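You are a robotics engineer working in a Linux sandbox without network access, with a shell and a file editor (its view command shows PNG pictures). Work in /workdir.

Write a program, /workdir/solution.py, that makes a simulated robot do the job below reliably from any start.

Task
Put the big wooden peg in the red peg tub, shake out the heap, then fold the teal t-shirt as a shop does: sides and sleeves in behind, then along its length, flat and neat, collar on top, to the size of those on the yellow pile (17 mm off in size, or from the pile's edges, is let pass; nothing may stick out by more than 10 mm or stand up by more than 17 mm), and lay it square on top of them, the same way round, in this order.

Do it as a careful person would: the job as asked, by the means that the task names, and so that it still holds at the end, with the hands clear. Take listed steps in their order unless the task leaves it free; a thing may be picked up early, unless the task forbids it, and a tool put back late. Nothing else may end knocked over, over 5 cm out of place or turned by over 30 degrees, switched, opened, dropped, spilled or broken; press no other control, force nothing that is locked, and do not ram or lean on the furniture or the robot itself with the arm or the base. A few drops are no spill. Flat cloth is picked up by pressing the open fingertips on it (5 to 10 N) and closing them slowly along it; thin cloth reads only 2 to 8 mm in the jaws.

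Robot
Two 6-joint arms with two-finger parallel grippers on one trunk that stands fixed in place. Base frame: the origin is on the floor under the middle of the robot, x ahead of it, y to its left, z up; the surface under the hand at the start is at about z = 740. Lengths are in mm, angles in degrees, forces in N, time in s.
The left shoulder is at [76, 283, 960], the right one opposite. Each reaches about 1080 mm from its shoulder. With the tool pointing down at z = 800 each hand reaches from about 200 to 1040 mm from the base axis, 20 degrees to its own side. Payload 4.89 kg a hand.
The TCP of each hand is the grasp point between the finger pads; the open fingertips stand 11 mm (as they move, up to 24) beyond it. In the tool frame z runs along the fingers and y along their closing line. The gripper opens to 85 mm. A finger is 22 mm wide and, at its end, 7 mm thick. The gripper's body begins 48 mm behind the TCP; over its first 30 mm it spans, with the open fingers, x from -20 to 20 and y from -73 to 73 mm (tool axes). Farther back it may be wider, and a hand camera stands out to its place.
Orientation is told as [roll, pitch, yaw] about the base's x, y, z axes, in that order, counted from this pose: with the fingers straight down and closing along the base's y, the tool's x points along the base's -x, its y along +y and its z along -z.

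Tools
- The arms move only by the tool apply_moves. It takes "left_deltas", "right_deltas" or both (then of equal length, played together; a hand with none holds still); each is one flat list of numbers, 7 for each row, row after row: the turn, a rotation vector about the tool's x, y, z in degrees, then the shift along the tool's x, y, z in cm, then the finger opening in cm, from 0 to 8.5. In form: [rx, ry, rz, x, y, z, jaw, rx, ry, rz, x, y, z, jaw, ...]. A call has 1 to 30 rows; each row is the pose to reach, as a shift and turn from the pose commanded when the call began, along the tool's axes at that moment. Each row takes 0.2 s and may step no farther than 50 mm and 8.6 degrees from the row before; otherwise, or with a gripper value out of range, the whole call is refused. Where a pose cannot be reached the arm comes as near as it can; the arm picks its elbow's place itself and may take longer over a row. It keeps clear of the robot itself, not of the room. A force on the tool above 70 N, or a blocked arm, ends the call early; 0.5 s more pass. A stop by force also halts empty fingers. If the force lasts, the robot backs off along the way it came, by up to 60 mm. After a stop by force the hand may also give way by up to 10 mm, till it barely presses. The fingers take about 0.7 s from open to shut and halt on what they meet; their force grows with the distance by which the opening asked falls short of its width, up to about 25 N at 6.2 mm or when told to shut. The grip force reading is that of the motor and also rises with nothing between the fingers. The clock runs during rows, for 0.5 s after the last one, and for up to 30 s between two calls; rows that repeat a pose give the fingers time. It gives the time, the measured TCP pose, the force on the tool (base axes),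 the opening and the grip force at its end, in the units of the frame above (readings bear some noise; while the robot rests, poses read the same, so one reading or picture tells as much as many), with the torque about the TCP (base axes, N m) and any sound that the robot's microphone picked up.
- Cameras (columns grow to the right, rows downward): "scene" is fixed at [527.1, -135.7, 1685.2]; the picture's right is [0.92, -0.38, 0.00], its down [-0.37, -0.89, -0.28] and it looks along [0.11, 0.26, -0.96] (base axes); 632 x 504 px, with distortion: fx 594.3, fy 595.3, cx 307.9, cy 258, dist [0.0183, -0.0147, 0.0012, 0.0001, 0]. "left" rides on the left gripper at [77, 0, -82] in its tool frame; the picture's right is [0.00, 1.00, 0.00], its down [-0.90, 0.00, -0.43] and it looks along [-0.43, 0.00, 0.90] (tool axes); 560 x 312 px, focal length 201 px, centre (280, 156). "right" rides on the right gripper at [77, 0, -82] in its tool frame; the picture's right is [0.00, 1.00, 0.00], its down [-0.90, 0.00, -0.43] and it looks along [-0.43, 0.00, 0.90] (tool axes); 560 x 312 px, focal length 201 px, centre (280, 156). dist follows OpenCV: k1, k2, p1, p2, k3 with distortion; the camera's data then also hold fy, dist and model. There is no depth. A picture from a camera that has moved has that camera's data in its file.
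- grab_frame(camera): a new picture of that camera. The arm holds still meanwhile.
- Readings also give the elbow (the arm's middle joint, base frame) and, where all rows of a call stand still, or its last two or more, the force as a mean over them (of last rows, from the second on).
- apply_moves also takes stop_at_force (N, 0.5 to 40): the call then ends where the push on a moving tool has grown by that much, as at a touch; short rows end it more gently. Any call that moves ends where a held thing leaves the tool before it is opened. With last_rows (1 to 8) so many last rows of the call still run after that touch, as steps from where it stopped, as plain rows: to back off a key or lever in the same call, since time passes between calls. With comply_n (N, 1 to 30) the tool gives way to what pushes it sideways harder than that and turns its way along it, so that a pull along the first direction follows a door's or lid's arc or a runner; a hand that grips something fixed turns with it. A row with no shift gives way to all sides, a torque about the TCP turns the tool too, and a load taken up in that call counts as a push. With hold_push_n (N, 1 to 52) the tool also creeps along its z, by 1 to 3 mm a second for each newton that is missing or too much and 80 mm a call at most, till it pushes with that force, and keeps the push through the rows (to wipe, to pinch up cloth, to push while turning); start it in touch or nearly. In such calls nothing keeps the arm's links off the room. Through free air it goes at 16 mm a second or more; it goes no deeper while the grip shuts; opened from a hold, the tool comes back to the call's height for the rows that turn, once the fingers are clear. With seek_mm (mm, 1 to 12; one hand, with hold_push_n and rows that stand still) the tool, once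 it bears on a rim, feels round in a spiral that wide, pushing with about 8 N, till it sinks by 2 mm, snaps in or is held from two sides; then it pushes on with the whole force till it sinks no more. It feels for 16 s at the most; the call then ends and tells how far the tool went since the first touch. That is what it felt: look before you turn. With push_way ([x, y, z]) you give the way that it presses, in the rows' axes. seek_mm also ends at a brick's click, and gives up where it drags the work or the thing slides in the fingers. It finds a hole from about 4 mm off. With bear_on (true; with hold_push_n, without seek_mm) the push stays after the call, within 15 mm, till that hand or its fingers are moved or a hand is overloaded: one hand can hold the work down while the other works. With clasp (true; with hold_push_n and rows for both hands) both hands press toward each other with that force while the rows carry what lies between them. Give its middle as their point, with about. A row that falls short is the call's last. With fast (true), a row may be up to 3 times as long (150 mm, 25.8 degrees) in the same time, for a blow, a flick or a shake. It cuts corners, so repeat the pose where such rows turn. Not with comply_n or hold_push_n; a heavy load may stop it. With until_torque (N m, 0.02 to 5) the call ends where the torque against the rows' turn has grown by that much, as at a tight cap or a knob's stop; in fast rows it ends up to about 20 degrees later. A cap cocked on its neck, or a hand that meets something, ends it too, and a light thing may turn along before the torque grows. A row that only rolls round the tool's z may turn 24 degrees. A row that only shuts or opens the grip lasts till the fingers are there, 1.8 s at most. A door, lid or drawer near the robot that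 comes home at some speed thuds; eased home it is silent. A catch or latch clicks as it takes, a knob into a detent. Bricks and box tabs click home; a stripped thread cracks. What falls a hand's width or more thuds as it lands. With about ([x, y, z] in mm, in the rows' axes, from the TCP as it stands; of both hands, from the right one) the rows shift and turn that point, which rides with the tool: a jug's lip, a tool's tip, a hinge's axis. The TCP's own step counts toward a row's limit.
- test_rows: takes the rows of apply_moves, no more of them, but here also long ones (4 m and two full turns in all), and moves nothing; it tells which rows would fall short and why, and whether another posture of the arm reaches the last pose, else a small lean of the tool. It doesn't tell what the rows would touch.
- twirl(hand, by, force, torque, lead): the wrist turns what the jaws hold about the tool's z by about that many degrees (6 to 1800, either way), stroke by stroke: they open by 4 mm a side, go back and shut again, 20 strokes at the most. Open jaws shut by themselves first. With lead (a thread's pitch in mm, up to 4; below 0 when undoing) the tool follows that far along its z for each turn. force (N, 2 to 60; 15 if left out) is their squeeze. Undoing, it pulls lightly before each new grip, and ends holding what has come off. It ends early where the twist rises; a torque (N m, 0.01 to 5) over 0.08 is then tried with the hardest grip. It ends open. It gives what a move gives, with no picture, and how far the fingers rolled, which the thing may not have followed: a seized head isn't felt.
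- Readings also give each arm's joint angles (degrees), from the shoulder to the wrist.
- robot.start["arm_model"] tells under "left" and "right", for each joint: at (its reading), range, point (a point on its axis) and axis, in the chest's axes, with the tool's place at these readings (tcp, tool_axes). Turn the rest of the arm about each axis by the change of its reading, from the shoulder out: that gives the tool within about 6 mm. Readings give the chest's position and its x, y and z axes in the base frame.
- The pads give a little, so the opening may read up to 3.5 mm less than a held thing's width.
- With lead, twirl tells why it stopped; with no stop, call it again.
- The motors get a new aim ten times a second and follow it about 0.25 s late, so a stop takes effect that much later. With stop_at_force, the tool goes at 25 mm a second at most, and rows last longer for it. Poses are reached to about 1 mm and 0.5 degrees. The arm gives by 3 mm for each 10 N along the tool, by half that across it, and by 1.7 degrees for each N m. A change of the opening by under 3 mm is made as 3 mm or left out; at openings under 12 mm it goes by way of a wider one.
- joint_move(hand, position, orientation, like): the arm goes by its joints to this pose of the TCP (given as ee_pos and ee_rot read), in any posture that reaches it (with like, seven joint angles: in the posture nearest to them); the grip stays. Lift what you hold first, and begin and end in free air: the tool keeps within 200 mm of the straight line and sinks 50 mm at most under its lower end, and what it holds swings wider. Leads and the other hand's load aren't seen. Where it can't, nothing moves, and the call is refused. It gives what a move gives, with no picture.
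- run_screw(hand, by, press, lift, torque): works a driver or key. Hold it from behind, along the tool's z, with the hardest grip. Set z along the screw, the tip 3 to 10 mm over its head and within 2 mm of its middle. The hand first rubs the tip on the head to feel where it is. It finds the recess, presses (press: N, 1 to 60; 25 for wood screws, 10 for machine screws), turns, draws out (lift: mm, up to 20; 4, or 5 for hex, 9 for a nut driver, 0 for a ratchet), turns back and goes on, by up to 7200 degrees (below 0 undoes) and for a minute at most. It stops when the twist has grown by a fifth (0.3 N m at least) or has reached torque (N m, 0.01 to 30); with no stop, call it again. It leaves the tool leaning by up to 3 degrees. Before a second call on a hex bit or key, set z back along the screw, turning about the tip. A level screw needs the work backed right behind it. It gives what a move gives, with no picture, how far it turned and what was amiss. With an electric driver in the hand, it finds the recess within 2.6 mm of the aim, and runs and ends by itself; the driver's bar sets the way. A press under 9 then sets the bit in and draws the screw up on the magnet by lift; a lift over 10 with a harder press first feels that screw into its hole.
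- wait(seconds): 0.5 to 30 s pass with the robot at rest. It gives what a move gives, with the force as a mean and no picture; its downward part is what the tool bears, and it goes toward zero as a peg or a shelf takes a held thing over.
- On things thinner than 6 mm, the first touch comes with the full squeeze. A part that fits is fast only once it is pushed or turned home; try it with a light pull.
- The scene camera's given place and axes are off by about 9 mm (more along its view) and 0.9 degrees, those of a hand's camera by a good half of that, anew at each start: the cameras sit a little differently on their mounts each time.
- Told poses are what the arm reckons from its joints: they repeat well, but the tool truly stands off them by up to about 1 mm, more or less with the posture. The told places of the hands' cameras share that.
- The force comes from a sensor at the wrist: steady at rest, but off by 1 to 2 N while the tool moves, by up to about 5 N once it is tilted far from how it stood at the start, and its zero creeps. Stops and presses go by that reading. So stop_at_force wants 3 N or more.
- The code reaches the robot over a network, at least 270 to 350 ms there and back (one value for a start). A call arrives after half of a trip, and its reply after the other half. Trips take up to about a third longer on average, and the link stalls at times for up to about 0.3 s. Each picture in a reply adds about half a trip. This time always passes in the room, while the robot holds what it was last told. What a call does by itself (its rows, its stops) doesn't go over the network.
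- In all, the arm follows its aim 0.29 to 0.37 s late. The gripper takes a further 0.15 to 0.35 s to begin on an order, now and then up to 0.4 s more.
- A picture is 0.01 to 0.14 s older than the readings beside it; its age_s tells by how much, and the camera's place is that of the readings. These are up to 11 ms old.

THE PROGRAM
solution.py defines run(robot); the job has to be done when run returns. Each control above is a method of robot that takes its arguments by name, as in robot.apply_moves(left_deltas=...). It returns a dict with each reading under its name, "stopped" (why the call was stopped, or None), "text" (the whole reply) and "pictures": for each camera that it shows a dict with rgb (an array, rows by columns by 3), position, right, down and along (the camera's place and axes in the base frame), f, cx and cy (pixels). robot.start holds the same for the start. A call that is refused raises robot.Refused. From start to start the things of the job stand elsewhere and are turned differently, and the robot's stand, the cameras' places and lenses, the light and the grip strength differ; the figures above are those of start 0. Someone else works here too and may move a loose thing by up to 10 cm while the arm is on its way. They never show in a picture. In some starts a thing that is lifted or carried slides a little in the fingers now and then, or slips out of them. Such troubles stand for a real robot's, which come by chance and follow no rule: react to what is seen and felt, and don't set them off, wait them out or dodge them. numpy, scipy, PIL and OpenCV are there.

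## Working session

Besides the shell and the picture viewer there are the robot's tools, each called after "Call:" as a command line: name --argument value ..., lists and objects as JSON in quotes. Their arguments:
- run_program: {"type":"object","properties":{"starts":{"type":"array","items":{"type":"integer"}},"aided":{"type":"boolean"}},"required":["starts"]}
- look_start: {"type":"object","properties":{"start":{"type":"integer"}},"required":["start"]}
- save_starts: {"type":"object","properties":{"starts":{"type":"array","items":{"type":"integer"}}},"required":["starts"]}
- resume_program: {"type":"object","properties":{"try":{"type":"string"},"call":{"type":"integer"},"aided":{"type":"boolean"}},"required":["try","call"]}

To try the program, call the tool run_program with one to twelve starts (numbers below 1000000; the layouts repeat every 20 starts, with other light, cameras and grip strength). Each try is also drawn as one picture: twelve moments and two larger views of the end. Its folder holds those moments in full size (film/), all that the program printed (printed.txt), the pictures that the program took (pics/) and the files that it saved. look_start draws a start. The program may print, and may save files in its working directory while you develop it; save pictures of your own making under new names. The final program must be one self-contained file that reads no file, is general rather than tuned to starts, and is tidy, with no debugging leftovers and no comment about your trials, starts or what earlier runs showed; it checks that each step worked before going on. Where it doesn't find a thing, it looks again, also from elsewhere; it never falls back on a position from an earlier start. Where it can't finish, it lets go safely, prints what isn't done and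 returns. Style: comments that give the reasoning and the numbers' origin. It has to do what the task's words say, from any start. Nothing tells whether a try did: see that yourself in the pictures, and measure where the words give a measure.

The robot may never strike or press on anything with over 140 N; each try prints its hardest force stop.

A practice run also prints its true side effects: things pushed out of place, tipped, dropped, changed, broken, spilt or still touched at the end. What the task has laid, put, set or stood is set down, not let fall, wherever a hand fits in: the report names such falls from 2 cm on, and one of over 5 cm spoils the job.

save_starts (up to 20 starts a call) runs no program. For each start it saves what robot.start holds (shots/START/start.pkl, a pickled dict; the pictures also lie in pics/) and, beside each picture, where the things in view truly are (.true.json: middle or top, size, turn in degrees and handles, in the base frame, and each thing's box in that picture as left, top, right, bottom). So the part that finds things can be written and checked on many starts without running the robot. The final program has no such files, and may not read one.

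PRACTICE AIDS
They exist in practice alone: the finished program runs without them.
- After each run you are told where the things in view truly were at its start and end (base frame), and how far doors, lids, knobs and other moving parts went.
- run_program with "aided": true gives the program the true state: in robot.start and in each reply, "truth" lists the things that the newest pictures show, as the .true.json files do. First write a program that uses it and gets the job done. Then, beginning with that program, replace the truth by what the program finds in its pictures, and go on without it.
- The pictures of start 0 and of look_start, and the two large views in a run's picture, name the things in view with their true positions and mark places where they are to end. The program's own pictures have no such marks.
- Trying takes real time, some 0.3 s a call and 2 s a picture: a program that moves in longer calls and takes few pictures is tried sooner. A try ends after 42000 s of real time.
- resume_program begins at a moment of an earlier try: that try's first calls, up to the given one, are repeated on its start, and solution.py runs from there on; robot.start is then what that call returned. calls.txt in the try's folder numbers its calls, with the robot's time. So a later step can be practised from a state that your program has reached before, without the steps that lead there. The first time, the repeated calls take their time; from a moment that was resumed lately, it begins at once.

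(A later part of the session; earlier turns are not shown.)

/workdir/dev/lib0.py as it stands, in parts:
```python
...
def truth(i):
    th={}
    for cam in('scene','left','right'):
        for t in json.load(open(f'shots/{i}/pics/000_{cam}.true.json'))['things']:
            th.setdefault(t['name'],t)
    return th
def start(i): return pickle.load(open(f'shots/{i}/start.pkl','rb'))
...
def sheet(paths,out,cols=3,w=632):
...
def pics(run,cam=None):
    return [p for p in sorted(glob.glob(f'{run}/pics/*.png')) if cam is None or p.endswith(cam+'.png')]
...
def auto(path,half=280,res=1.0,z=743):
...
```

View /workdir/v/a.png

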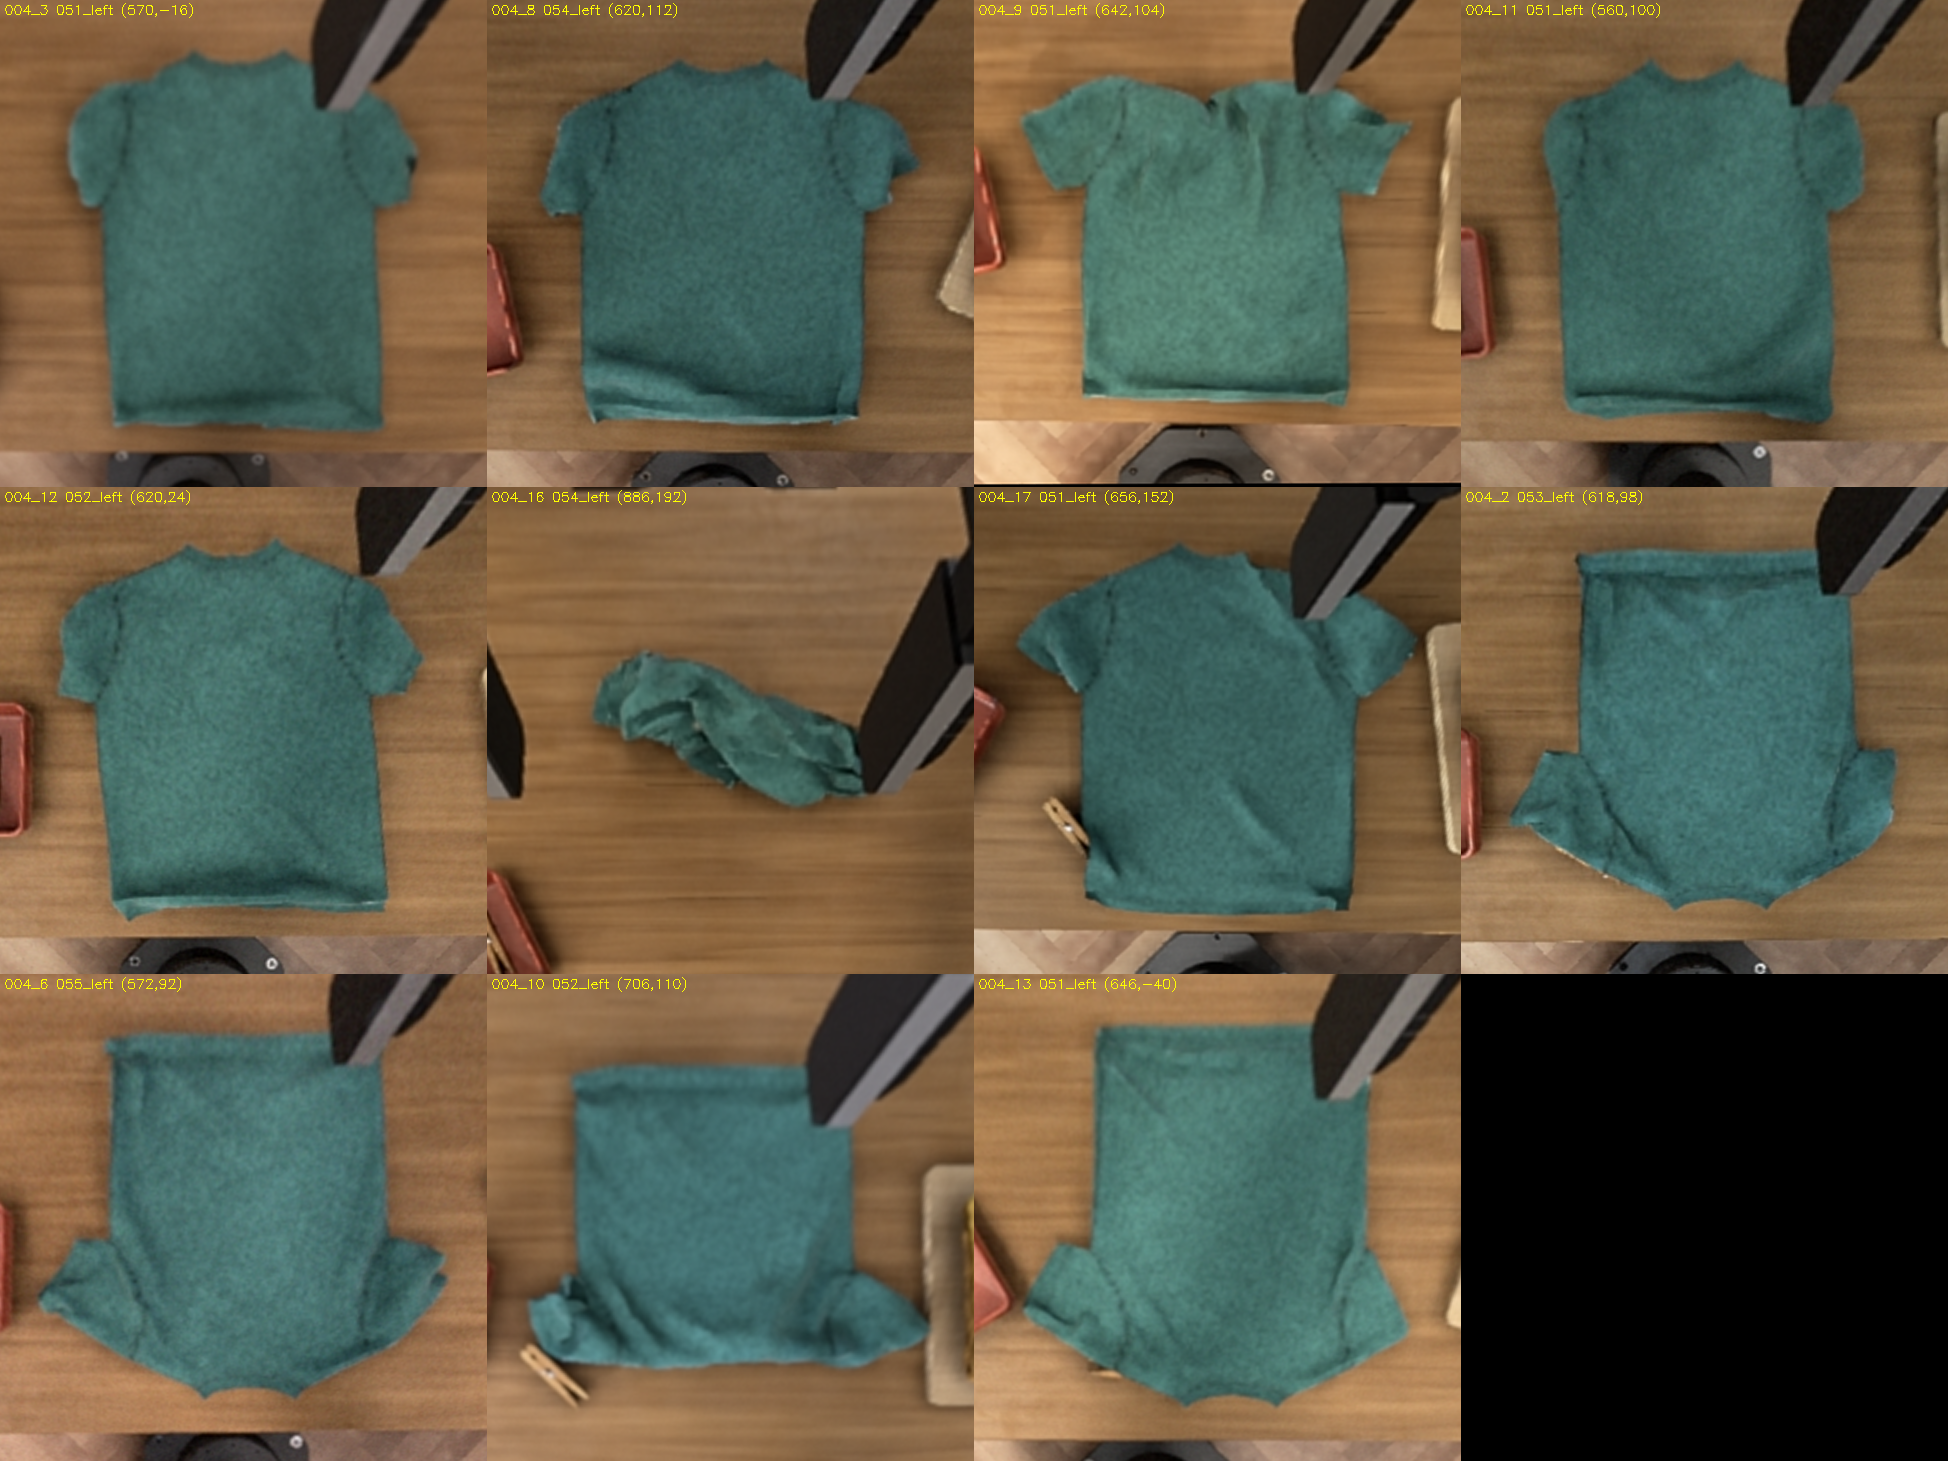

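```bash
cd /workdir; grep -A12 "^pass1" runs/004_start16/log.txt | cut -c1-250 | tail -9; grep -h "^hang t" runs/004_start*/log.txt | sed 's/\[[^]]*\]//g' | cut -c1-100; python3 - <<'E'
import sys; sys.path.insert(0,'dev')
from lib0 import *
ims=[]
for i in (3,8,2):
    for c in('left','right'):
        p=pics(f'runs/004_start{i}',c)[-2]; ims.append(cv2.imread(p)[90:290,160:400])
ims+=[auto(pics(f'runs/004_start{i}','left')[-3],280,1.6) for i in (3,8,9,11,12,16,17,2,6,10,13)]
ims.append(cv2.imread(pics('runs/004_start3','scene')[-2]))
sheet(ims,'v/a.png',6,320)
E
```

```text
pressed t 64.9 wall 799 | left [637.9, 310.9, 766.1] [0.0, 0.1, -95.8] F[-0.1, -0.4, 0.9] gap 30.4 g0.2 | right [611.9, 42.5, 766.4] [0.1, 0.0, 84.2] F[0.2, -0.3, 3.0] gap 30.1 g0.0
pinched t 70.8 wall 976 | left [638.0, 311.1, 766.3] [0.0, 0.0, -95.8] F[0.6, 1.5, 6.7] gap 3.6 g13.7 | right [611.8, 42.8, 766.6] [0.0, -0.2, 84.2] F[0.8, -0.3, 6.7] gap 4.0 g14.4
pinched {'own_corners': [[604.0, 28.0, 742.0], [631.0, 331.0, 741.0], [863.0, 378.0, 748.0], [839.0, -71.0, 748.0]], 'neck': [743.0, 160.0, 747.0], 'top_z': 770.0, 'lies_open': 0.62}
hang t 74.8 wall 1089 | left [830.6, 273.6, 1132.5] [11.2, -0.3, -90.0] F[-0.6, -0.3, -0.2] gap 3.2 g12.6 | right [802.0, 8.6, 1118.5] [-7.6, 0.3, 90.1] F[-0.1, 0.3, -0.3] gap 4.0 g13.9
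hang {'own_corners': [[799.0, -7.0, 1094.0], [827.0, 289.0, 1098.0], [912.0, 312.0, 791.0], [805.0, -46.0, 783.0]], 'neck': [772.0, 171.0, 742.0], 'top_z': 1120.0, 'lies_open': 0.17}
shaken t 76.3 wall 1113 | left [867.0, 273.3, 1172.7] [17.3, -0.2, -90.1] F[-1.5, -0.4, -0.4] gap 3.2 g12.4 | right [805.0, 7.7, 1123.6] [-8.6, 0.1, 90.1] F[0.0, 1.1, -0.3] gap 4.0 g13.9
shaken {'own_corners': [[803.0, -7.0, 1098.0], [868.0, 288.0, 1137.0], [888.0, 312.0, 819.0], [814.0, -15.0, 784.0]], 'neck': [853.0, 206.0, 742.0], 'top_z': 1160.0, 'lies_open': 0.13}
laid t 77.8 wall 1138 | left [890.1, 273.6, 1172.3] [20.9, -0.1, -90.1] F[-1.8, -0.8, -0.5] gap 3.2 g12.8 | right [815.2, 6.6, 1125.7] [-10.6, -0.2, 90.0] F[0.1, 1.5, 0.1] gap 4.0 g13.4
pass2 {'own_corners': [[836.0, 13.0, 764.0], [970.0, 251.0, 744.0], [914.0, 338.0, 741.0], [837.0, 23.0, 747.0]], 'neck': [852.0, 242.0, 745.0], 'top_z': 822.0, 'lies_open': 0.22}
hang t 73.3 wall 1070 | left   F gap 3.2 g11.7 | right   F gap 3.2 g44.9
hang t 71.9 wall 1020 | left   F gap 4.3 g27.8 | right   F gap 3.6 g27.4
hang t 74.8 wall 1107 | left   F gap 3.7 g41.9 | right   F gap 3.0 g11.5
hang t 68.4 wall 1026 | left   F gap 3.3 g33.9 | right   F gap 4.0 g8.0
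hang t 74.8 wall 1089 | left   F gap 3.2 g12.6 | right   F gap 4.0 g13.9
hang t 67.1 wall 838 | left   F gap 2.9 g26.1 | right   F gap 3.2 g25.5
hang t 73.3 wall 991 | left   F gap 3.5 g6.7 | right   F gap 3.2 g6.7
hang t 71.7 wall 960 | left   F gap 3.5 g37.3 | right   F gap 3.2 g37.0
hang t 75.3 wall 1025 | left   F gap 3.7 g13.8 | right   F gap 2.1 g39.8
hang t 66.3 wall 1028 | left   F gap 3.5 g8.1 | right   F gap 4.5 g9.8
hang t 72.9 wall 935 | left   F gap 3.6 g34.9 | right   F gap 3.1 g34.9
```

View /workdir/v/a.png

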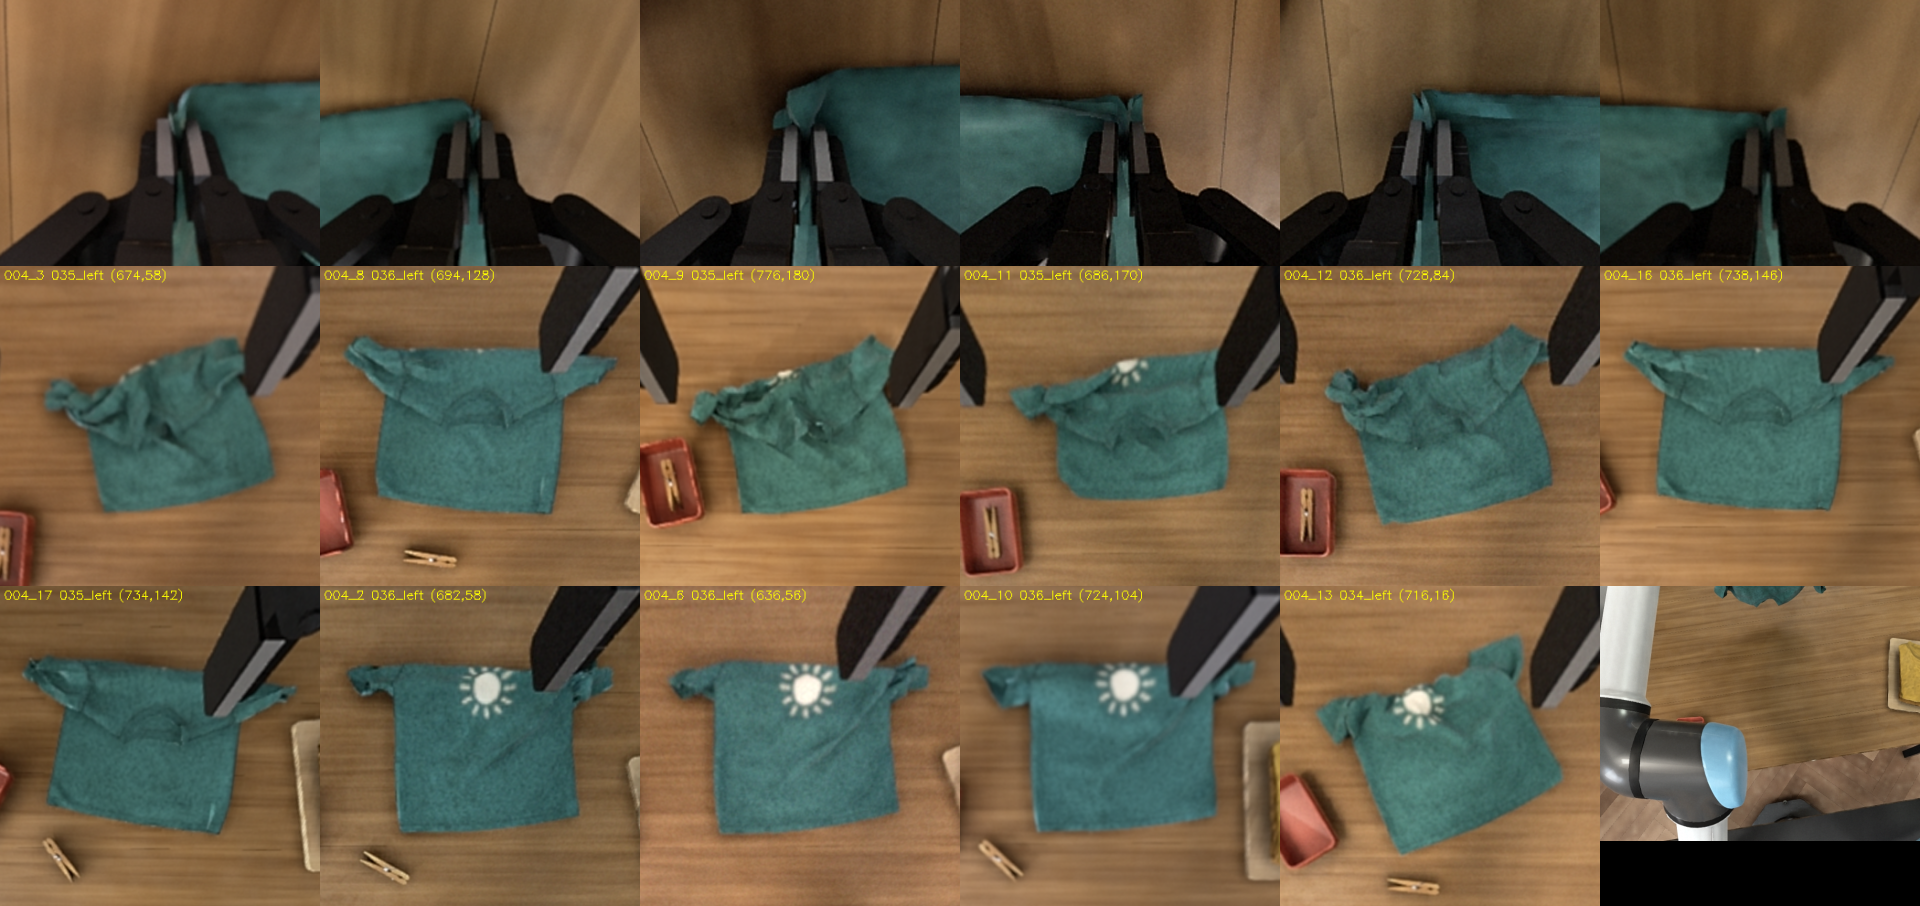

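```bash
cd /workdir
cat > dev/core.py <<'E'
import math
from dataclasses import dataclass, field, replace

import cv2
import numpy as np
from scipy import ndimage, optimize
from scipy.spatial.transform import Rotation

HANDS = ("left", "right")
SIDE = {"left": 1.0, "right": -1.0}          # sign of y on each hand's own side
OTHER = {"left": "right", "right": "left"}


class Failed(Exception):
    """A step that cannot be finished."""


# ---------------------------------------------------------------- geometry

def vec(*values):
    return np.array(values, float)


def unit(v):
    return np.asarray(v, float) / max(np.linalg.norm(v), 1e-9)


def heading(degrees):
    return vec(math.cos(math.radians(degrees)), math.sin(math.radians(degrees)))


def bearing(v):
    return math.degrees(math.atan2(v[1], v[0]))


def left_of(v):
    return vec(-v[1], v[0])


def wrap(angle, period=360.0):
    return (angle + period / 2) % period - period / 2


def at(xy, z):
    return vec(xy[0], xy[1], z)


# ---------------------------------------------------------------- the arms

FINGERS_DOWN = np.diag([-1.0, 1.0, -1.0])    # tool axes at roll = pitch = yaw = 0
TIP = 24.0                                   # shut fingertips beyond the TCP


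@dataclass(frozen=True)
class Pose:
    """A hand's pose, told by the place of its shut fingertips.

    yaw is not wrapped, so that the wrist turns the way that is meant. lean is
    the level direction in which the fingers point, its length in degrees.
    """
    tip: np.ndarray
    yaw: float = 0.0
    lean: np.ndarray = field(default_factory=lambda: np.zeros(2))
    jaw: float = 85.0

    @property
    def axes(self):
        tilt = Rotation.from_rotvec([self.lean[1], -self.lean[0], 0.0], degrees=True)
        return (tilt * Rotation.from_euler("z", self.yaw, degrees=True)).as_matrix() @ FINGERS_DOWN

    @property
    def tcp(self):
        return self.tip - TIP * self.axes[:, 2]

    def but(self, **changes):
        return replace(self, **changes)

    def shifted(self, *shift):
        return self.but(tip=self.tip + vec(*shift))

    def toward(self, goal, t):
        return Pose(self.tip + t * (goal.tip - self.tip), self.yaw + t * (goal.yaw - self.yaw),
                    self.lean + t * (goal.lean - self.lean), goal.jaw)


# Link lengths, read off robot.start["arm_model"].
SHOULDER = vec(60.0, 420.0, 960.0)           # the left arm's; the right one mirrors it
UPPER_ARM, FOREARM, WRIST_OFFSET, WRIST_LINK, WRIST_TO_TCP = 425.0, 392.0, 134.0, 100.0, 242.0
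STRETCH = UPPER_ARM + FOREARM - 8.0          # a fully stretched elbow is slow and inexact


def arm_links(hand, pose):
    """The arm as capsules (end, end, radius), or None if it cannot take the pose."""
    mirror = vec(1.0, SIDE[hand], 1.0)
    axes = pose.axes * mirror[:, None]
    tcp, along = pose.tcp * mirror, axes[:, 2]
    wrist3 = tcp - WRIST_TO_TCP * along
    out = (wrist3 - SHOULDER)[:2]
    if np.linalg.norm(out) < 2 * WRIST_OFFSET:
        return None
    forward = at(heading(bearing(out) + math.degrees(math.asin(WRIST_OFFSET / np.linalg.norm(out)))), 0)
    across = at(left_of(forward), 0)
    link = unit(np.cross(along, across))
    wrist2 = wrist3 - WRIST_LINK * link
    wrist1 = wrist2 + WRIST_OFFSET * across
    span = np.linalg.norm(wrist1 - SHOULDER)
    last_joint = math.degrees(math.atan2(-axes[:, 0] @ np.cross(link, along), -axes[:, 0] @ link))
    last_joint = SIDE[hand] * pose.yaw + wrap(last_joint - SIDE[hand] * pose.yaw)
    if not 200 < span <= STRETCH or abs(last_joint) > 168:
        return None
    line = (wrist1 - SHOULDER) / span
    foot = (span ** 2 + UPPER_ARM ** 2 - FOREARM ** 2) / (2 * span)
    elbow = SHOULDER + foot * line + math.sqrt(UPPER_ARM ** 2 - foot ** 2) * np.cross(line, across)
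    camera = tcp + axes @ vec(77, 0, -82)
    capsules = [(SHOULDER - WRIST_OFFSET * across, elbow - WRIST_OFFSET * across, 58),
                (elbow, wrist1, 45), (wrist1 + 15 * across, wrist2, 45),
                (wrist2 - 15 * link, wrist3, 45), (wrist3 - 15 * along, tcp - 100 * along, 45),
                (tcp - 60 * along - 45 * axes[:, 1], tcp - 60 * along + 45 * axes[:, 1], 24),
                (tcp - 40 * along, tcp + 10 * along, 16 + pose.jaw / 2), (tcp - 95 * along, camera, 24)]
    return [(a * mirror, b * mirror, radius) for a, b, radius in capsules]


def arm_clearance(poses):
    """The gap between the two arms; far below zero if one cannot take its pose."""
    balls = []
    for hand in HANDS:
        links = arm_links(hand, poses[hand])
        if links is None:
            return -1000.0
        balls.append(np.array([[*(a + t * (b - a)), radius] for a, b, radius in links
                               for t in np.linspace(0, 1, 2 + int(np.linalg.norm(b - a) / 30))]))
    left, right = balls
    gaps = np.linalg.norm(left[:, None, :3] - right[None, :, :3], axis=2) - left[:, 3:] - right[:, 3]
    return float(gaps.min())


def within_reach(hand, pose, way=None):
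    """The pose, leaning as little as is needed to reach it: outward, or only along way."""
    outward = unit(pose.tip[:2] - SHOULDER[:2] * vec(1, SIDE[hand]))
    way = outward if way is None else unit(way) * (1 if np.dot(way, outward) >= 0 else -1)
    for extra in range(0, 72, 2):
        leaning = pose.but(lean=pose.lean + extra * way)
        if arm_links(hand, leaning):
            return leaning
    raise Failed(f"the {hand} hand cannot reach {np.round(pose.tip)}")


def wrist_yaw(hand, yaw, near):
    """Of the two yaws that give the same closing line, the allowed one nearest to near."""
    allowed = [y for y in wrap(yaw, 180) + vec(-180, 0, 180) if -150 <= SIDE[hand] * y <= 150]
    return float(min(allowed, key=lambda y: abs(y - near)))


class Arms:
    """Moves the hands through poses in the base frame."""

    def __init__(self, robot):
        self.robot, self.reply, self.pose = robot, robot.start, {}
        for hand in HANDS:
            self.pose[hand] = self.measured(hand, Pose(np.zeros(3)))

    def measured(self, hand, like):
        turn = Rotation.from_euler("xyz", self.reply[hand + "_ee_rot"], degrees=True)
        along = turn.apply([0.0, 0.0, -1.0])
        lean = unit(along[:2]) * math.degrees(math.acos(np.clip(-along[2], -1, 1)))
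        spin = Rotation.from_rotvec([-lean[1], lean[0], 0.0], degrees=True) * turn
        yaw = like.yaw + wrap(spin.as_rotvec(degrees=True)[2] - like.yaw)
        return Pose(vec(*self.reply[hand + "_ee_pos"]) + TIP * along, yaw, lean, like.jaw)

    def force(self, hand):
        return vec(*self.reply[hand + "_wrist_force"])

    def gap(self, hand):
        return self.reply[hand + "_finger_gap"]

    def play(self, rows, **options):
        """Plays one pose a row for each hand; tells whether the rows ran to their end."""
        count = max(len(path) for path in rows.values())
        for first in range(0, count, 30):
            deltas, last = {}, {}
            for hand, path in rows.items():
                axes, origin, numbers = self.pose[hand].axes, self.pose[hand].tcp, []
                for k in range(first, min(count, first + 30)):
                    last[hand] = pose = path[min(k, len(path) - 1)]
                    numbers += [*Rotation.from_matrix(axes.T @ pose.axes).as_rotvec(degrees=True),
                                *(axes.T @ (pose.tcp - origin) / 10), pose.jaw / 10]
                deltas[hand + "_deltas"] = [float(x) for x in numbers]
            self.reply = self.robot.apply_moves(**deltas, **options)
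            arrived = not self.reply["stopped"]
            for hand, goal in last.items():
                arrived &= self.note_pose(hand, goal, free=not options.keys() & {"hold_push_n", "stop_at_force"})
            if not arrived:
                log("  not arrived:", self.reply["stopped"], [l for l in self.reply["text"].split("\n") if ":" not in l[:45]], {h: (np.round(g.tip), np.round(self.pose[h].tip)) for h, g in last.items()})  # DEV
                return False
        return True

    def note_pose(self, hand, goal, free):
        """Keeps track of the commanded pose, from which the next rows count."""
        now = self.measured(hand, goal)
        twist = math.degrees(Rotation.from_matrix(now.axes.T @ goal.axes).magnitude())
        load = np.linalg.norm(self.force(hand))
        if twist < 1.0 + 0.3 * load:
            now = goal.but(tip=now.tip)
        if load > 3:            # the arm gives by 0.3 mm a newton along the tool, by half that across
            along = now.axes[:, 2]
            now = now.but(tip=now.tip - 0.15 * (self.force(hand) + (self.force(hand) @ along) * along))
        self.pose[hand] = now
        return not free or (np.linalg.norm(now.tip - goal.tip) < 12 and twist < 6)

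    def move(self, *legs, step=45.0, turn=8.0, **options):
        """Goes through legs (each: hand -> pose) on straight lines, both hands in time."""
        now = {hand: self.pose[hand] for leg in legs for hand in leg}
        rows = {hand: [] for hand in now}
        for leg in legs:
            goal = {**now, **leg}
            count = 1
            for hand in now:
                swing = abs(goal[hand].yaw - now[hand].yaw) + np.linalg.norm(goal[hand].lean - now[hand].lean)
                way = np.linalg.norm(goal[hand].tip - now[hand].tip) + TIP * math.radians(swing) / 2
                count = max(count, math.ceil(way / step), math.ceil(swing / turn))
            for hand in now:
                rows[hand] += [now[hand].toward(goal[hand], (k + 1) / count) for k in range(count)]
            now = goal
        return self.play(rows, **options)
E
cat > dev/devtools.py <<'E'

import time
T0=time.time()
def log(*a):
    with open('log.txt','a') as f: print(*a,file=f)
def thing(r, name):
    t = r.get("truth")
    for x in t or []:
        if x["name"] == name: return x
def tee(r):
    t=thing(r,'teal t-shirt')
    return None if t is None else {k:t[k] for k in ('own_corners','neck','top_z','lies_open','corners')}
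def say(a,tag):
    r=a.reply
    log(tag,'t',r['t'],'w%.0f'%(time.time()-T0),*[f"| {h[0]} {np.round(a.pose[h].tip).tolist()} y{a.pose[h].yaw:.0f} l{np.round(a.pose[h].lean).tolist()} F{r[h+'_wrist_force']} gap {r[h+'_finger_gap']} g{r[h+'_grip_force']}" for h in HANDS],'clr %.0f'%arm_clearance(a.pose))
def snap(a,tag,cams):
    for c in cams:
        r=a.robot.grab_frame(camera=c); p=r['pictures'][c]
        cv2.imwrite(f'{tag}_{c}.png',p['rgb'][:,:,::-1])
        import json; json.dump({k:(v.tolist() if hasattr(v,'tolist') else v) for k,v in p.items() if k!='rgb'},open(f'{tag}_{c}.json','w'))
        if thing(r,'teal t-shirt'): a.tee=thing(r,'teal t-shirt')
    log(tag,tee(r)); return a.tee
STARTS=[[664,274],[701,423],[551,404],[453,322],[667,390],[712,475],[519,401],[721,334],[538,402],[671,413],[606,442],[500,391],[571,312],[576,265],[624,407],[682,318],[646,469],[650,463],[692,484],[762,360]]
YC=[-30,60,90,-25,105,150,90,0,115,110,140,90,15,-50,115,20,140,145,170,60]
FRONT=[520,470,370,320,520,520,320,470,370,420,420,320,370,370,420,470,420,420,470,520]
def which(robot):
    t=thing(robot.start,'red peg tub')['centre']
    return min(range(20),key=lambda i:np.hypot(STARTS[i][0]-t[0],STARTS[i][1]-t[1]))
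E
cat > dev/t_ik.py <<'E'
import sys; sys.path.insert(0,'dev')
exec(open('dev/core.py').read())
from lib0 import start
for i in (0,5):
    s=start(i)
    class R: start=s
    a=Arms(R)
    for h in HANDS:
        L=arm_links(h,a.pose[h]); print(h,np.round(L[1][0]),s[h+'_elbow'],a.pose[h])
    print(arm_clearance(a.pose))
for h in HANDS:
    print(h,[y for y in range(-220,221,10) if arm_links(h,Pose(vec(600,0,760),y))][::35])
    ok=[y for y in range(-220,221,5) if arm_links(h,Pose(vec(600,0,760),y))]; print(ok[0],ok[-1])
for lean in (0,10,20,30,45): print(lean,max(x for x in range(700,1300,2) if arm_links('left',Pose(vec(x,420,742),0,vec(lean,0))))-60)
# clearances seen to work
print(arm_clearance({'left':Pose(vec(665,60,742),-132,jaw=40),'right':Pose(vec(505,-48,742),90,jaw=40)}))
for l in (0,10,20): print([round(arm_clearance({'left':Pose(vec(800,100+w,742),-90,vec(0,-l),jaw=30),'right':Pose(vec(800,100-w,742),90,vec(0,l),jaw=30)})) for w in (50,60,70)])
E
python3 dev/t_ik.py
```

```text
left [ 168.  432. 1371.] [169.0, 424.9, 1370.9] Pose(tip=array([ 665.9,  354.5, 1033.8]), yaw=np.float64(0.0), lean=array([0., 0.]), jaw=85.0)
right [ 162. -404. 1372.] [161.2, -397.0, 1371.9] Pose(tip=array([ 611.3, -198.5,  993.5]), yaw=np.float64(0.0), lean=array([0., 0.]), jaw=85.0)
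419.9468452719817
left [  18.  397. 1382.] [21.9, 390.9, 1382.0] Pose(tip=array([ 512.80029243,  515.68377512, 1081.50014622]), yaw=np.float64(-0.19999999999998863), lean=array([0.00069813, 0.19999878]), jaw=85.0)
right [ 187. -354. 1360.] [184.0, -347.9, 1360.1] Pose(tip=array([ 560.2       ,   -8.65811212, 1053.90003655]), yaw=np.float64(0.0), lean=array([0. , 0.1]), jaw=85.0)
389.6489667077085
left [-190]
-190 140
right [-140]
-140 190
0 916
10 962
20 1002
30 1036
45 1072
65.78018077545579
[10, 30, 50]
[43, 63, 83]
[48, 68, 88]
```

```bash
cd /workdir; cat > dev/e5.py <<'E'
TZ=740.0
def pair(x,yc,w,z,j=0,yl=-90):
    return {h:within_reach(h,Pose(vec(x,yc+SIDE[h]*w,z),SIDE[h]*yl,jaw=j),vec(1,0)) for h in HANDS}
def aided_peg(a):
    st=a.robot.start
    peg = thing(st, 'big wooden peg'); tub = thing(st, 'red peg tub')
    p = vec(*peg['centre']); yaw = wrap(peg['yaw'],180)
    P=Pose(at(p,742),yaw,jaw=50)
    a.move({'left':P.shifted(0,0,110),'right':Pose(vec(500,-350,1076))},{'left':P})
    a.move({'left':P.but(jaw=0)})
    t = vec(*tub['centre']); T=Pose(at(t,748),wrap(tub['yaw']+90,180),jaw=0)
    a.move({'left':P.shifted(0,0,100).but(jaw=0)},{'left':T.shifted(0,0,100)},{'left':T})
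    a.move({'left':T.but(jaw=36)})
    a.move({'left':T.shifted(0,0,170).but(jaw=36)})
def grip_pose(h,hold,n,j,near,z=TZ+3,lean=(0,0)):
    yaw=wrist_yaw(h,bearing(n)-90,near)
    return within_reach(h,Pose(at(hold+n*j/2,z),yaw,vec(*lean),j),left_of(n))
def pinch(a,grips,slide=None,hz=70):
    G={h:g.shifted(0,0,11*math.sin(math.radians(np.linalg.norm(g.lean)))) for h,g in grips.items()}
    a.move({h:within_reach(h,g.shifted(0,0,hz)) for h,g in G.items()},G)
    rows={}
    for h in G:
        p=a.pose[h]; s=np.zeros(2) if not slide else slide[h]
        js=[p.jaw,p.jaw]+list(np.arange(p.jaw-6,11,-6))
        rows[h]=[p.but(tip=p.tip+at(s*(p.jaw-j)/2,0),jaw=j) for j in js]
        rows[h].append(p.but(tip=p.tip+at(s*(p.jaw-4)/2,0),jaw=0)); rows[h].append(rows[h][-1])
    a.play(rows,hold_push_n=7); say(a,'pinched')
def top(a,xc,yc,tag,cams=('left',)):
    up={h:a.pose[h].but(tip=at(a.pose[h].tip,max(a.pose[h].tip[2],880))) for h in HANDS}
    up={h:within_reach(h,p) for h,p in up.items()}
    a.move(up,{'left':within_reach('left',Pose(vec(xc-60,yc,1130),0,vec(-10,0))),'right':Pose(vec(xc-100,yc-330,1050),0,jaw=85)})
    return snap(a,tag,cams)
def side(a,p,tag):
    P=Pose(vec(p[0],p[1]+40,830),-90,vec(0,-35))
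    try: P=within_reach('left',P)
    except Failed: return
    a.move({'left':P.shifted(0,0,90)},{'left':P}); snap(a,tag,('left',))
def fold(a,holds,line,n,roll,j,peak,lean,zend,near,step=18,apart=0):
    lv={h:(left_of(n)*apart*(-1 if left_of(n)[1]*SIDE[h]>0 else 1)) for h in holds}
    G={h:grip_pose(h,H,n,j,near[h],lean=lv[h]) for h,H in holds.items()}
    if len(G)==2: log('clr',arm_clearance(G))
    pinch(a,G,{h:-n for h in holds})
    rows={h:[] for h in holds}
    N=max(8,int(max((H-line)@n for H in holds.values())*2.6/step))
    for h,H in holds.items():
        p=a.pose[h]; d=(H-line)@n; T=H-n*(2*d-roll)
        for k in range(1,N+1):
            t=k/N; s=(1-math.cos(math.pi*t))/2
            q=p.but(tip=at(p.tip[:2]+(T-p.tip[:2])*s,p.tip[2]+(zend-p.tip[2])*s+peak*d*math.sin(math.pi*t)),lean=p.lean*(1-t)+(lv[h]+n*lean)*t)
            rows[h].append(within_reach(h,q))
    a.move(*[{h:rows[h][k] for h in rows} for k in range(N)]); say(a,'folded')
    a.move({h:a.pose[h].but(jaw=26) for h in holds})
    a.move({h:a.pose[h].but(tip=a.pose[h].tip+at(-n*25,3)) for h in holds},{h:within_reach(h,a.pose[h].but(tip=a.pose[h].tip+at(-n*40,70))) for h in holds},step=20)
def frame(t):
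    H=sorted([vec(*p[:2]) for p in t['own_corners'][:2]],key=lambda p:-p[1])
    mid=(H[0]+H[1])/2; u=unit(mid-vec(*t['neck'][:2]))
    return H,mid,u,left_of(u)
def run(robot):
    a = Arms(robot); n=which(robot); yc=YC[n]; fr=FRONT[n]
    V={2:(0,0,'hem'),6:(1,0,'sleeve'),10:(2,0,'hem'),13:(3,0,'two'),14:(0,1,'sleeve'),1:(2,1,'sleeve'),19:(1,1,'hem'),5:(3,1,'hem'),18:(1,0,'sleeve')}[n]
    if robot.start['left_ee_pos'] not in KNOWN: V={2:(2,0,'two'),6:(3,1,'sleeve'),13:(0,1,'two')}[n]
    pv,rv,order=V; log(V)
    sh = thing(robot.start, 'teal t-shirt'); c=vec(*sh['centre'][:2])
    aided_peg(a)
    G={'left':Pose(at(c+[86,56],TZ+5),-90,jaw=40),'right':Pose(at(c-[74,52],TZ+3),48,jaw=40)}
    a.move({h:g.shifted(0,SIDE[h]*120,210) for h,g in G.items()})
    pinch(a,G,hz=140)
    w=222; x0=fr+40
    a.move({h:a.pose[h].shifted(0,0,130) for h in HANDS},pair(x0,yc,w,1125)); say(a,'lifted')
    a.move(*[pair(x0,yc,w,z) for z in (1245,1245,1125,1125,1245,1245,1125,1125)],step=140,turn=24,fast=True)
    a.move(pair(x0-20,yc,w,1050),pair(x0+300,yc,w,760)); say(a,'laid')
    a.move({h:a.pose[h].but(jaw=50) for h in HANDS})
    t=top(a,fr+220,yc,'1pass1')
    H,mid,u,v=frame(t); e=unit(H[0]-H[1]); u=left_of(e)
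    G={}
    for h,P in zip(HANDS,H):
        s=SIDE[h]
        if pv<2: g=(16,24)[pv]; G[h]=grip_pose(h,P-e*s*16-u*g,u,30,-s*90); w=136
        else:
            g=(26,36)[pv-2]; d=unit(u+e*s); G[h]=grip_pose(h,P-d*g,d,g+6,-s*45); w=152-g*0.707
    pinch(a,G); snap(a,'2pinch',HANDS)
    yl=-90 if pv<2 else -135
    xe=fr+15+430-(8,12,15,22)[pv]
    a.move(pair(mid[0]+60,yc,w,950,yl=-90),pair(fr+20,yc,w,1215,yl=yl)); say(a,'hang')
    a.move(*[pair(fr+20,yc,w,z,yl=yl) for z in (1290,1290,1200,1200,1290,1290,1200,1200)],step=140,turn=24,fast=True)
    a.move(pair(fr-50,yc,w,1200,yl=yl),pair(fr-50,yc,w,880,yl=yl),pair(fr+50,yc,w,800,yl=yl),pair(xe-60,yc,w,775,yl=yl),pair(xe,yc,w,(748,770)[rv],yl=yl)); say(a,'laid')
    a.move({h:a.pose[h].but(jaw=30) for h in HANDS})
    if rv==0: a.move({h:within_reach(h,a.pose[h].shifted(35,0,0)) for h in HANDS},step=15)
    t=top(a,fr+230,yc,'3flat')
    side(a,(fr+400,yc+150),'3side')
    H,mid,u,v=frame(t); T=vec(*t['neck'][:2])-u*20; W=185
    S=sorted([vec(*p[:2]) for p in t['own_corners'][2:]],key=lambda p:-p[1])
    def hem_hold(s): return H[0 if s>0 else 1]-u*18-v*s*22
    def sleeve_hold(s): return T+u*140+v*s*172
    def hem_hand(s): return 'left' if s>0 or (hem_hold(s)[1]>0 and fr>430) else 'right'
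    def park(h): a.move({h:Pose(vec(fr+80,yc+SIDE[h]*330,950),-SIDE[h]*0,jaw=30)})
    def one(h,P,s):
        o=OTHER[h]
        if abs(a.pose[o].tip[1]-yc)<300: park(o)
        fold(a,{h:P},T+v*s*W/2,v*s,8,30,0.7,30,TZ+16,{h:0})
    if order=='two':
        for s,near_h in ((1,'right'),(-1,'left')):
            holds={near_h:sleeve_hold(s),OTHER[near_h]:hem_hold(s)}
            a.move({h:Pose(vec(fr+150,yc+SIDE[h]*250,930),0,jaw=30) for h in HANDS})
            near_h=OTHER[near_h]; holds={near_h:sleeve_hold(s),OTHER[near_h]:hem_hold(s)}
            fold(a,holds,T+v*s*W/2,v*s,8,30,0.7,30,TZ+16,{h:0 for h in HANDS})
    else:
        steps=[[(hem_hand(s),hem_hold(s),s) for s in (1,-1)],[(h,sleeve_hold(SIDE[h]),SIDE[h]) for h in ('right','left')]]
        if order=='sleeve': steps=steps[::-1]
        for x in steps[0]: one(*x)
        t=top(a,fr+230,yc,'4half')
        if order=='sleeve':
            H=frame(t)[0]; steps[1]=[(hem_hand(s),hem_hold(s),s) for s in (1,-1)]
        for x in steps[1]: one(*x)
    t=top(a,fr+230,yc,'5sides')
    side(a,(fr+300,yc+100),'5side')
    H=frame(t)[0]; sh=(((H[0]+H[1])/2)-T)@u
    a.move({h:Pose(vec(fr+280,yc+SIDE[h]*150,900),-SIDE[h]*90,jaw=30) for h in HANDS})
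    fold(a,{h:T+u*(sh-26)+v*SIDE[h]*62 for h in HANDS},T+u*229,u,14,36,0.7,40,TZ+26,{h:-SIDE[h]*90 for h in HANDS},step=30,apart=12)
    t=top(a,fr+130,yc,'6packet')
    side(a,(fr+130,yc+100),'6side')
    park('left')
    pile=max([x for x in robot.start['truth'] if x['name']=='folded yellow t-shirt'],key=lambda x:x['centre'][2])
    pc=vec(*pile['centre'][:2]); pu=heading(pile['yaw']+90)
    far=max((vec(*p[:2])-T)@u for p in t['corners'])
    g=grip_pose('right',T+u*(far-35),u,50,90)
    pinch(a,{'right':g},{'right':-u}); snap(a,'7grip',('right',))
    p=a.pose['right']; end=pc-pu*(114-15); yaw=wrist_yaw('right',bearing(pu)-90,p.yaw); Lh=205
    R=lambda q:{'right':within_reach('right',q)}
    a.move(R(p.but(tip=p.tip+at(-u*90,150))),R(p.but(tip=p.tip+at(-u*130,290),lean=np.zeros(2))),R(Pose(at(end+pu*(Lh+50),791+Lh+25),yaw,jaw=0)),step=30); say(a,'over')
    a.move({'left':Pose(vec(pc[0]+50,pc[1]+330,900),-90,vec(0,-50))}); snap(a,'8hang',('left',))
    a.move(R(Pose(at(end+pu*35,791+35),yaw,pu*30,0)),R(Pose(at(end,791+14),yaw,pu*40,0)),step=25); say(a,'on pile')
    a.move({'right':a.pose['right'].but(jaw=40)})
    p=a.pose['right']; a.move({'right':p.but(tip=p.tip+at(-pu*40,10))},{'right':p.but(tip=p.tip+at(-pu*60,100))},step=20)
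    a.move({'right':within_reach('right',Pose(at(pc-[40,0],1050),0,vec(-10,0)))}); t=snap(a,'9end',('right','left'))
    print(n,V,t['top_z'])
E
python3 - <<'E' > dev/known.py
import sys; sys.path.insert(0,'dev')
from lib0 import start
print('KNOWN=',[start(i)['left_ee_pos'] for i in range(20)])
E
cat dev/core.py dev/devtools.py dev/known.py dev/e5.py > solution.py
cat > dev/fake.py <<'E'
# dry run against an ideal robot: catches crashes, row limits, reach and arm clearance
import sys,pickle,json,os,copy; sys.path.insert(0,'/workdir/dev')
import numpy as np
from scipy.spatial.transform import Rotation as Rot
from lib0 import start,truth
class Fake:
    class Refused(Exception): pass
    def __init__(s,i,ns,tees):
        s.start=start(i); s.ns=ns; s.r=dict(s.start); s.tees=tees; s.t=0; s.minclr=999; s.bad=0
        s.start['truth']=list(truth(i).values())
    def apply_moves(s,**k):
        f=3 if k.get('fast') else 1; D=np.diag([-1.,1,-1]); seq={}
        for h in('left','right'):
            p=np.array(s.r[h+'_ee_pos']);R=Rot.from_euler('xyz',s.r[h+'_ee_rot'],degrees=True).as_matrix()@D
            rows=np.array(k.get(h+'_deltas',[0]*6+[s.r[h+'_finger_gap']/10])).reshape(-1,7); assert len(rows)<=30
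            prev=np.zeros(7); seq[h]=[]
            for r in rows:
                assert np.linalg.norm(r[3:6]-prev[3:6])<=5*f and np.degrees((Rot.from_rotvec(prev[:3],degrees=True).inv()*Rot.from_rotvec(r[:3],degrees=True)).magnitude())<=8.6*f and 0<=r[6]<=8.55,(h,r,prev)
                prev=r; seq[h].append((p+R@r[3:6]*10,R@Rot.from_rotvec(r[:3],degrees=True).as_matrix(),r[6]*10))
        n=max(map(len,seq.values())); s.t+=0.2*n+0.9
        for i in range(n):
            P={}
            for h in seq:
                p,R,j=seq[h][min(i,len(seq[h])-1)]
                s.r[h+'_ee_pos']=list(p); s.r[h+'_ee_rot']=list(Rot.from_matrix(R@D).as_euler('xyz',degrees=True)); s.r[h+'_finger_gap']=max(j,3.5)
                A=s.ns['Arms'].__new__(s.ns['Arms']); A.reply=s.r; P[h]=A.measured(h,s.ns['Pose'](np.zeros(3),jaw=j))
            st=s.ns['STRETCH']; s.ns['STRETCH']=816; c=s.ns['arm_clearance'](P); s.ns['STRETCH']=st
            if c<25 and c<s.minclr+20 and s.bad<6: s.bad+=1; print('  t%.0f clr %.0f'%(s.t,c),[(np.round(p.tip).tolist(),round(p.yaw),np.round(p.lean).tolist()) for p in P.values()])
            s.minclr=min(s.minclr,c)
        s.r['t']=s.t; s.r['stopped']=None
        return dict(s.r)
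    def wait(s,seconds): return dict(s.r)
    def grab_frame(s,camera):
        return dict(s.r,pictures={camera:s.start['pictures'][camera]},truth=[s.tees(s)])
E
cat > dev/dry5.py <<'E'
import sys; sys.path.insert(0,'/workdir/dev')
from fake import *
src=open('solution.py').read()
for i in (2,6,10,13,14,1,19,5,18):
    ns={'__name__':'__main__'}; exec(src,ns); ns['log']=lambda *a:None
    fr,yc=ns['FRONT'][i],ns['YC'][i]
    def snap(a,tag,cams):
        if tag[0]=='1': return dict(own_corners=[[fr+90,yc+150,0],[fr+90,yc-150,0],[0,0,0],[0,0,0]],neck=[fr+250,yc,0])
        w=150 if tag[0]<'5' else 40
        return dict(own_corners=[[fr+440,yc+w,0],[fr+440,yc-w,0],[0,0,0],[0,0,0]],neck=[fr+35,yc,0],corners=[[fr+245,yc,0]],top_z=0)
    ns['snap']=snap
    f=Fake(i,ns,None)
    try: ns['run'](f)
    except ns['Failed'] as e: print(i,'FAILED',e)
    print('  time',round(f.t),'minclr',round(f.minclr))
E
python3 dev/dry5.py
```

```text
  t89 clr -1000 [([450.0, 420.0, 950.0], 0, [-0.0, -0.0]), ([792.0, 50.0, 759.0], 0, [5.0, -27.0])]
2 FAILED the left hand cannot reach [418. 152. 836.]
  time 140 minclr -1000
6 FAILED the left hand cannot reach [424. 152. 817.]
  time 137 minclr 62
  t94 clr -1000 [([500.0, 470.0, 950.0], 0, [-0.0, -0.0]), ([842.0, 100.0, 759.0], 0, [17.0, -19.0])]
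  t94 clr -1000 [([500.0, 470.0, 950.0], 0, [-0.0, -0.0]), ([842.0, 104.0, 776.0], 0, [19.0, -18.0])]
10 FAILED the left hand cannot reach [468. 202. 836.]
  time 145 minclr -1000
  t127 clr 24 [([419.0, 9.0, 894.0], -85, [37.0, -11.0]), ([417.0, -127.0, 889.0], 85, [38.0, 11.0])]
13 FAILED the right hand cannot reach [ 516. -410.  805.]
  time 154 minclr 24
  t118 clr -1000 [([500.0, 445.0, 950.0], 0, [-0.0, 0.0]), ([842.0, 63.0, 758.0], 0, [14.0, -22.0])]
  t118 clr -1000 [([500.0, 445.0, 950.0], 0, [-0.0, 0.0]), ([842.0, 75.0, 759.0], 0, [14.0, -22.0])]
  t118 clr -1000 [([500.0, 445.0, 950.0], 0, [-0.0, 0.0]), ([842.0, 79.0, 776.0], 0, [15.0, -21.0])]
14 (0, 1, 'sleeve') 0
  time 184 minclr -1000
  t123 clr -1000 [([550.0, 390.0, 950.0], 0, [-0.0, 0.0]), ([892.0, 20.0, 759.0], 0, [16.0, -22.0])]
  t123 clr -1000 [([550.0, 390.0, 950.0], 0, [-0.0, 0.0]), ([892.0, 24.0, 776.0], 0, [18.0, -21.0])]
1 (2, 1, 'sleeve') 0
  time 189 minclr -1000
  t146 clr 24 [([569.0, 119.0, 894.0], -85, [37.0, -11.0]), ([567.0, -17.0, 889.0], 85, [38.0, 11.0])]
19 (1, 1, 'hem') 0
  time 184 minclr 24
  t79 clr -1000 [([942.0, 190.0, 759.0], 0, [6.0, 29.0]), ([650.0, -180.0, 1050.0], 0, [0.0, -0.0])]
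  t106 clr -1000 [([600.0, 480.0, 950.0], 0, [-0.0, 0.0]), ([675.0, 142.0, 757.0], 0, [1.0, -29.0])]
  t106 clr -1000 [([600.0, 480.0, 950.0], 0, [-0.0, 0.0]), ([675.0, 154.0, 759.0], 0, [1.0, -29.0])]
  t106 clr -1000 [([600.0, 480.0, 950.0], 0, [-0.0, 0.0]), ([675.0, 158.0, 776.0], 0, [3.0, -27.0])]
  t106 clr -1000 [([600.0, 480.0, 950.0], 0, [-0.0, 0.0]), ([675.0, 162.0, 792.0], 0, [4.0, -26.0])]
5 FAILED the right hand cannot reach [952.  88. 743.]
  time 130 minclr -1000
  t79 clr -1000 [([550.0, 500.0, 950.0], 0, [-0.0, 0.0]), ([625.0, 174.0, 759.0], 0, [0.0, -30.0])]
18 (1, 0, 'sleeve') 0
  time 181 minclr -1000
```

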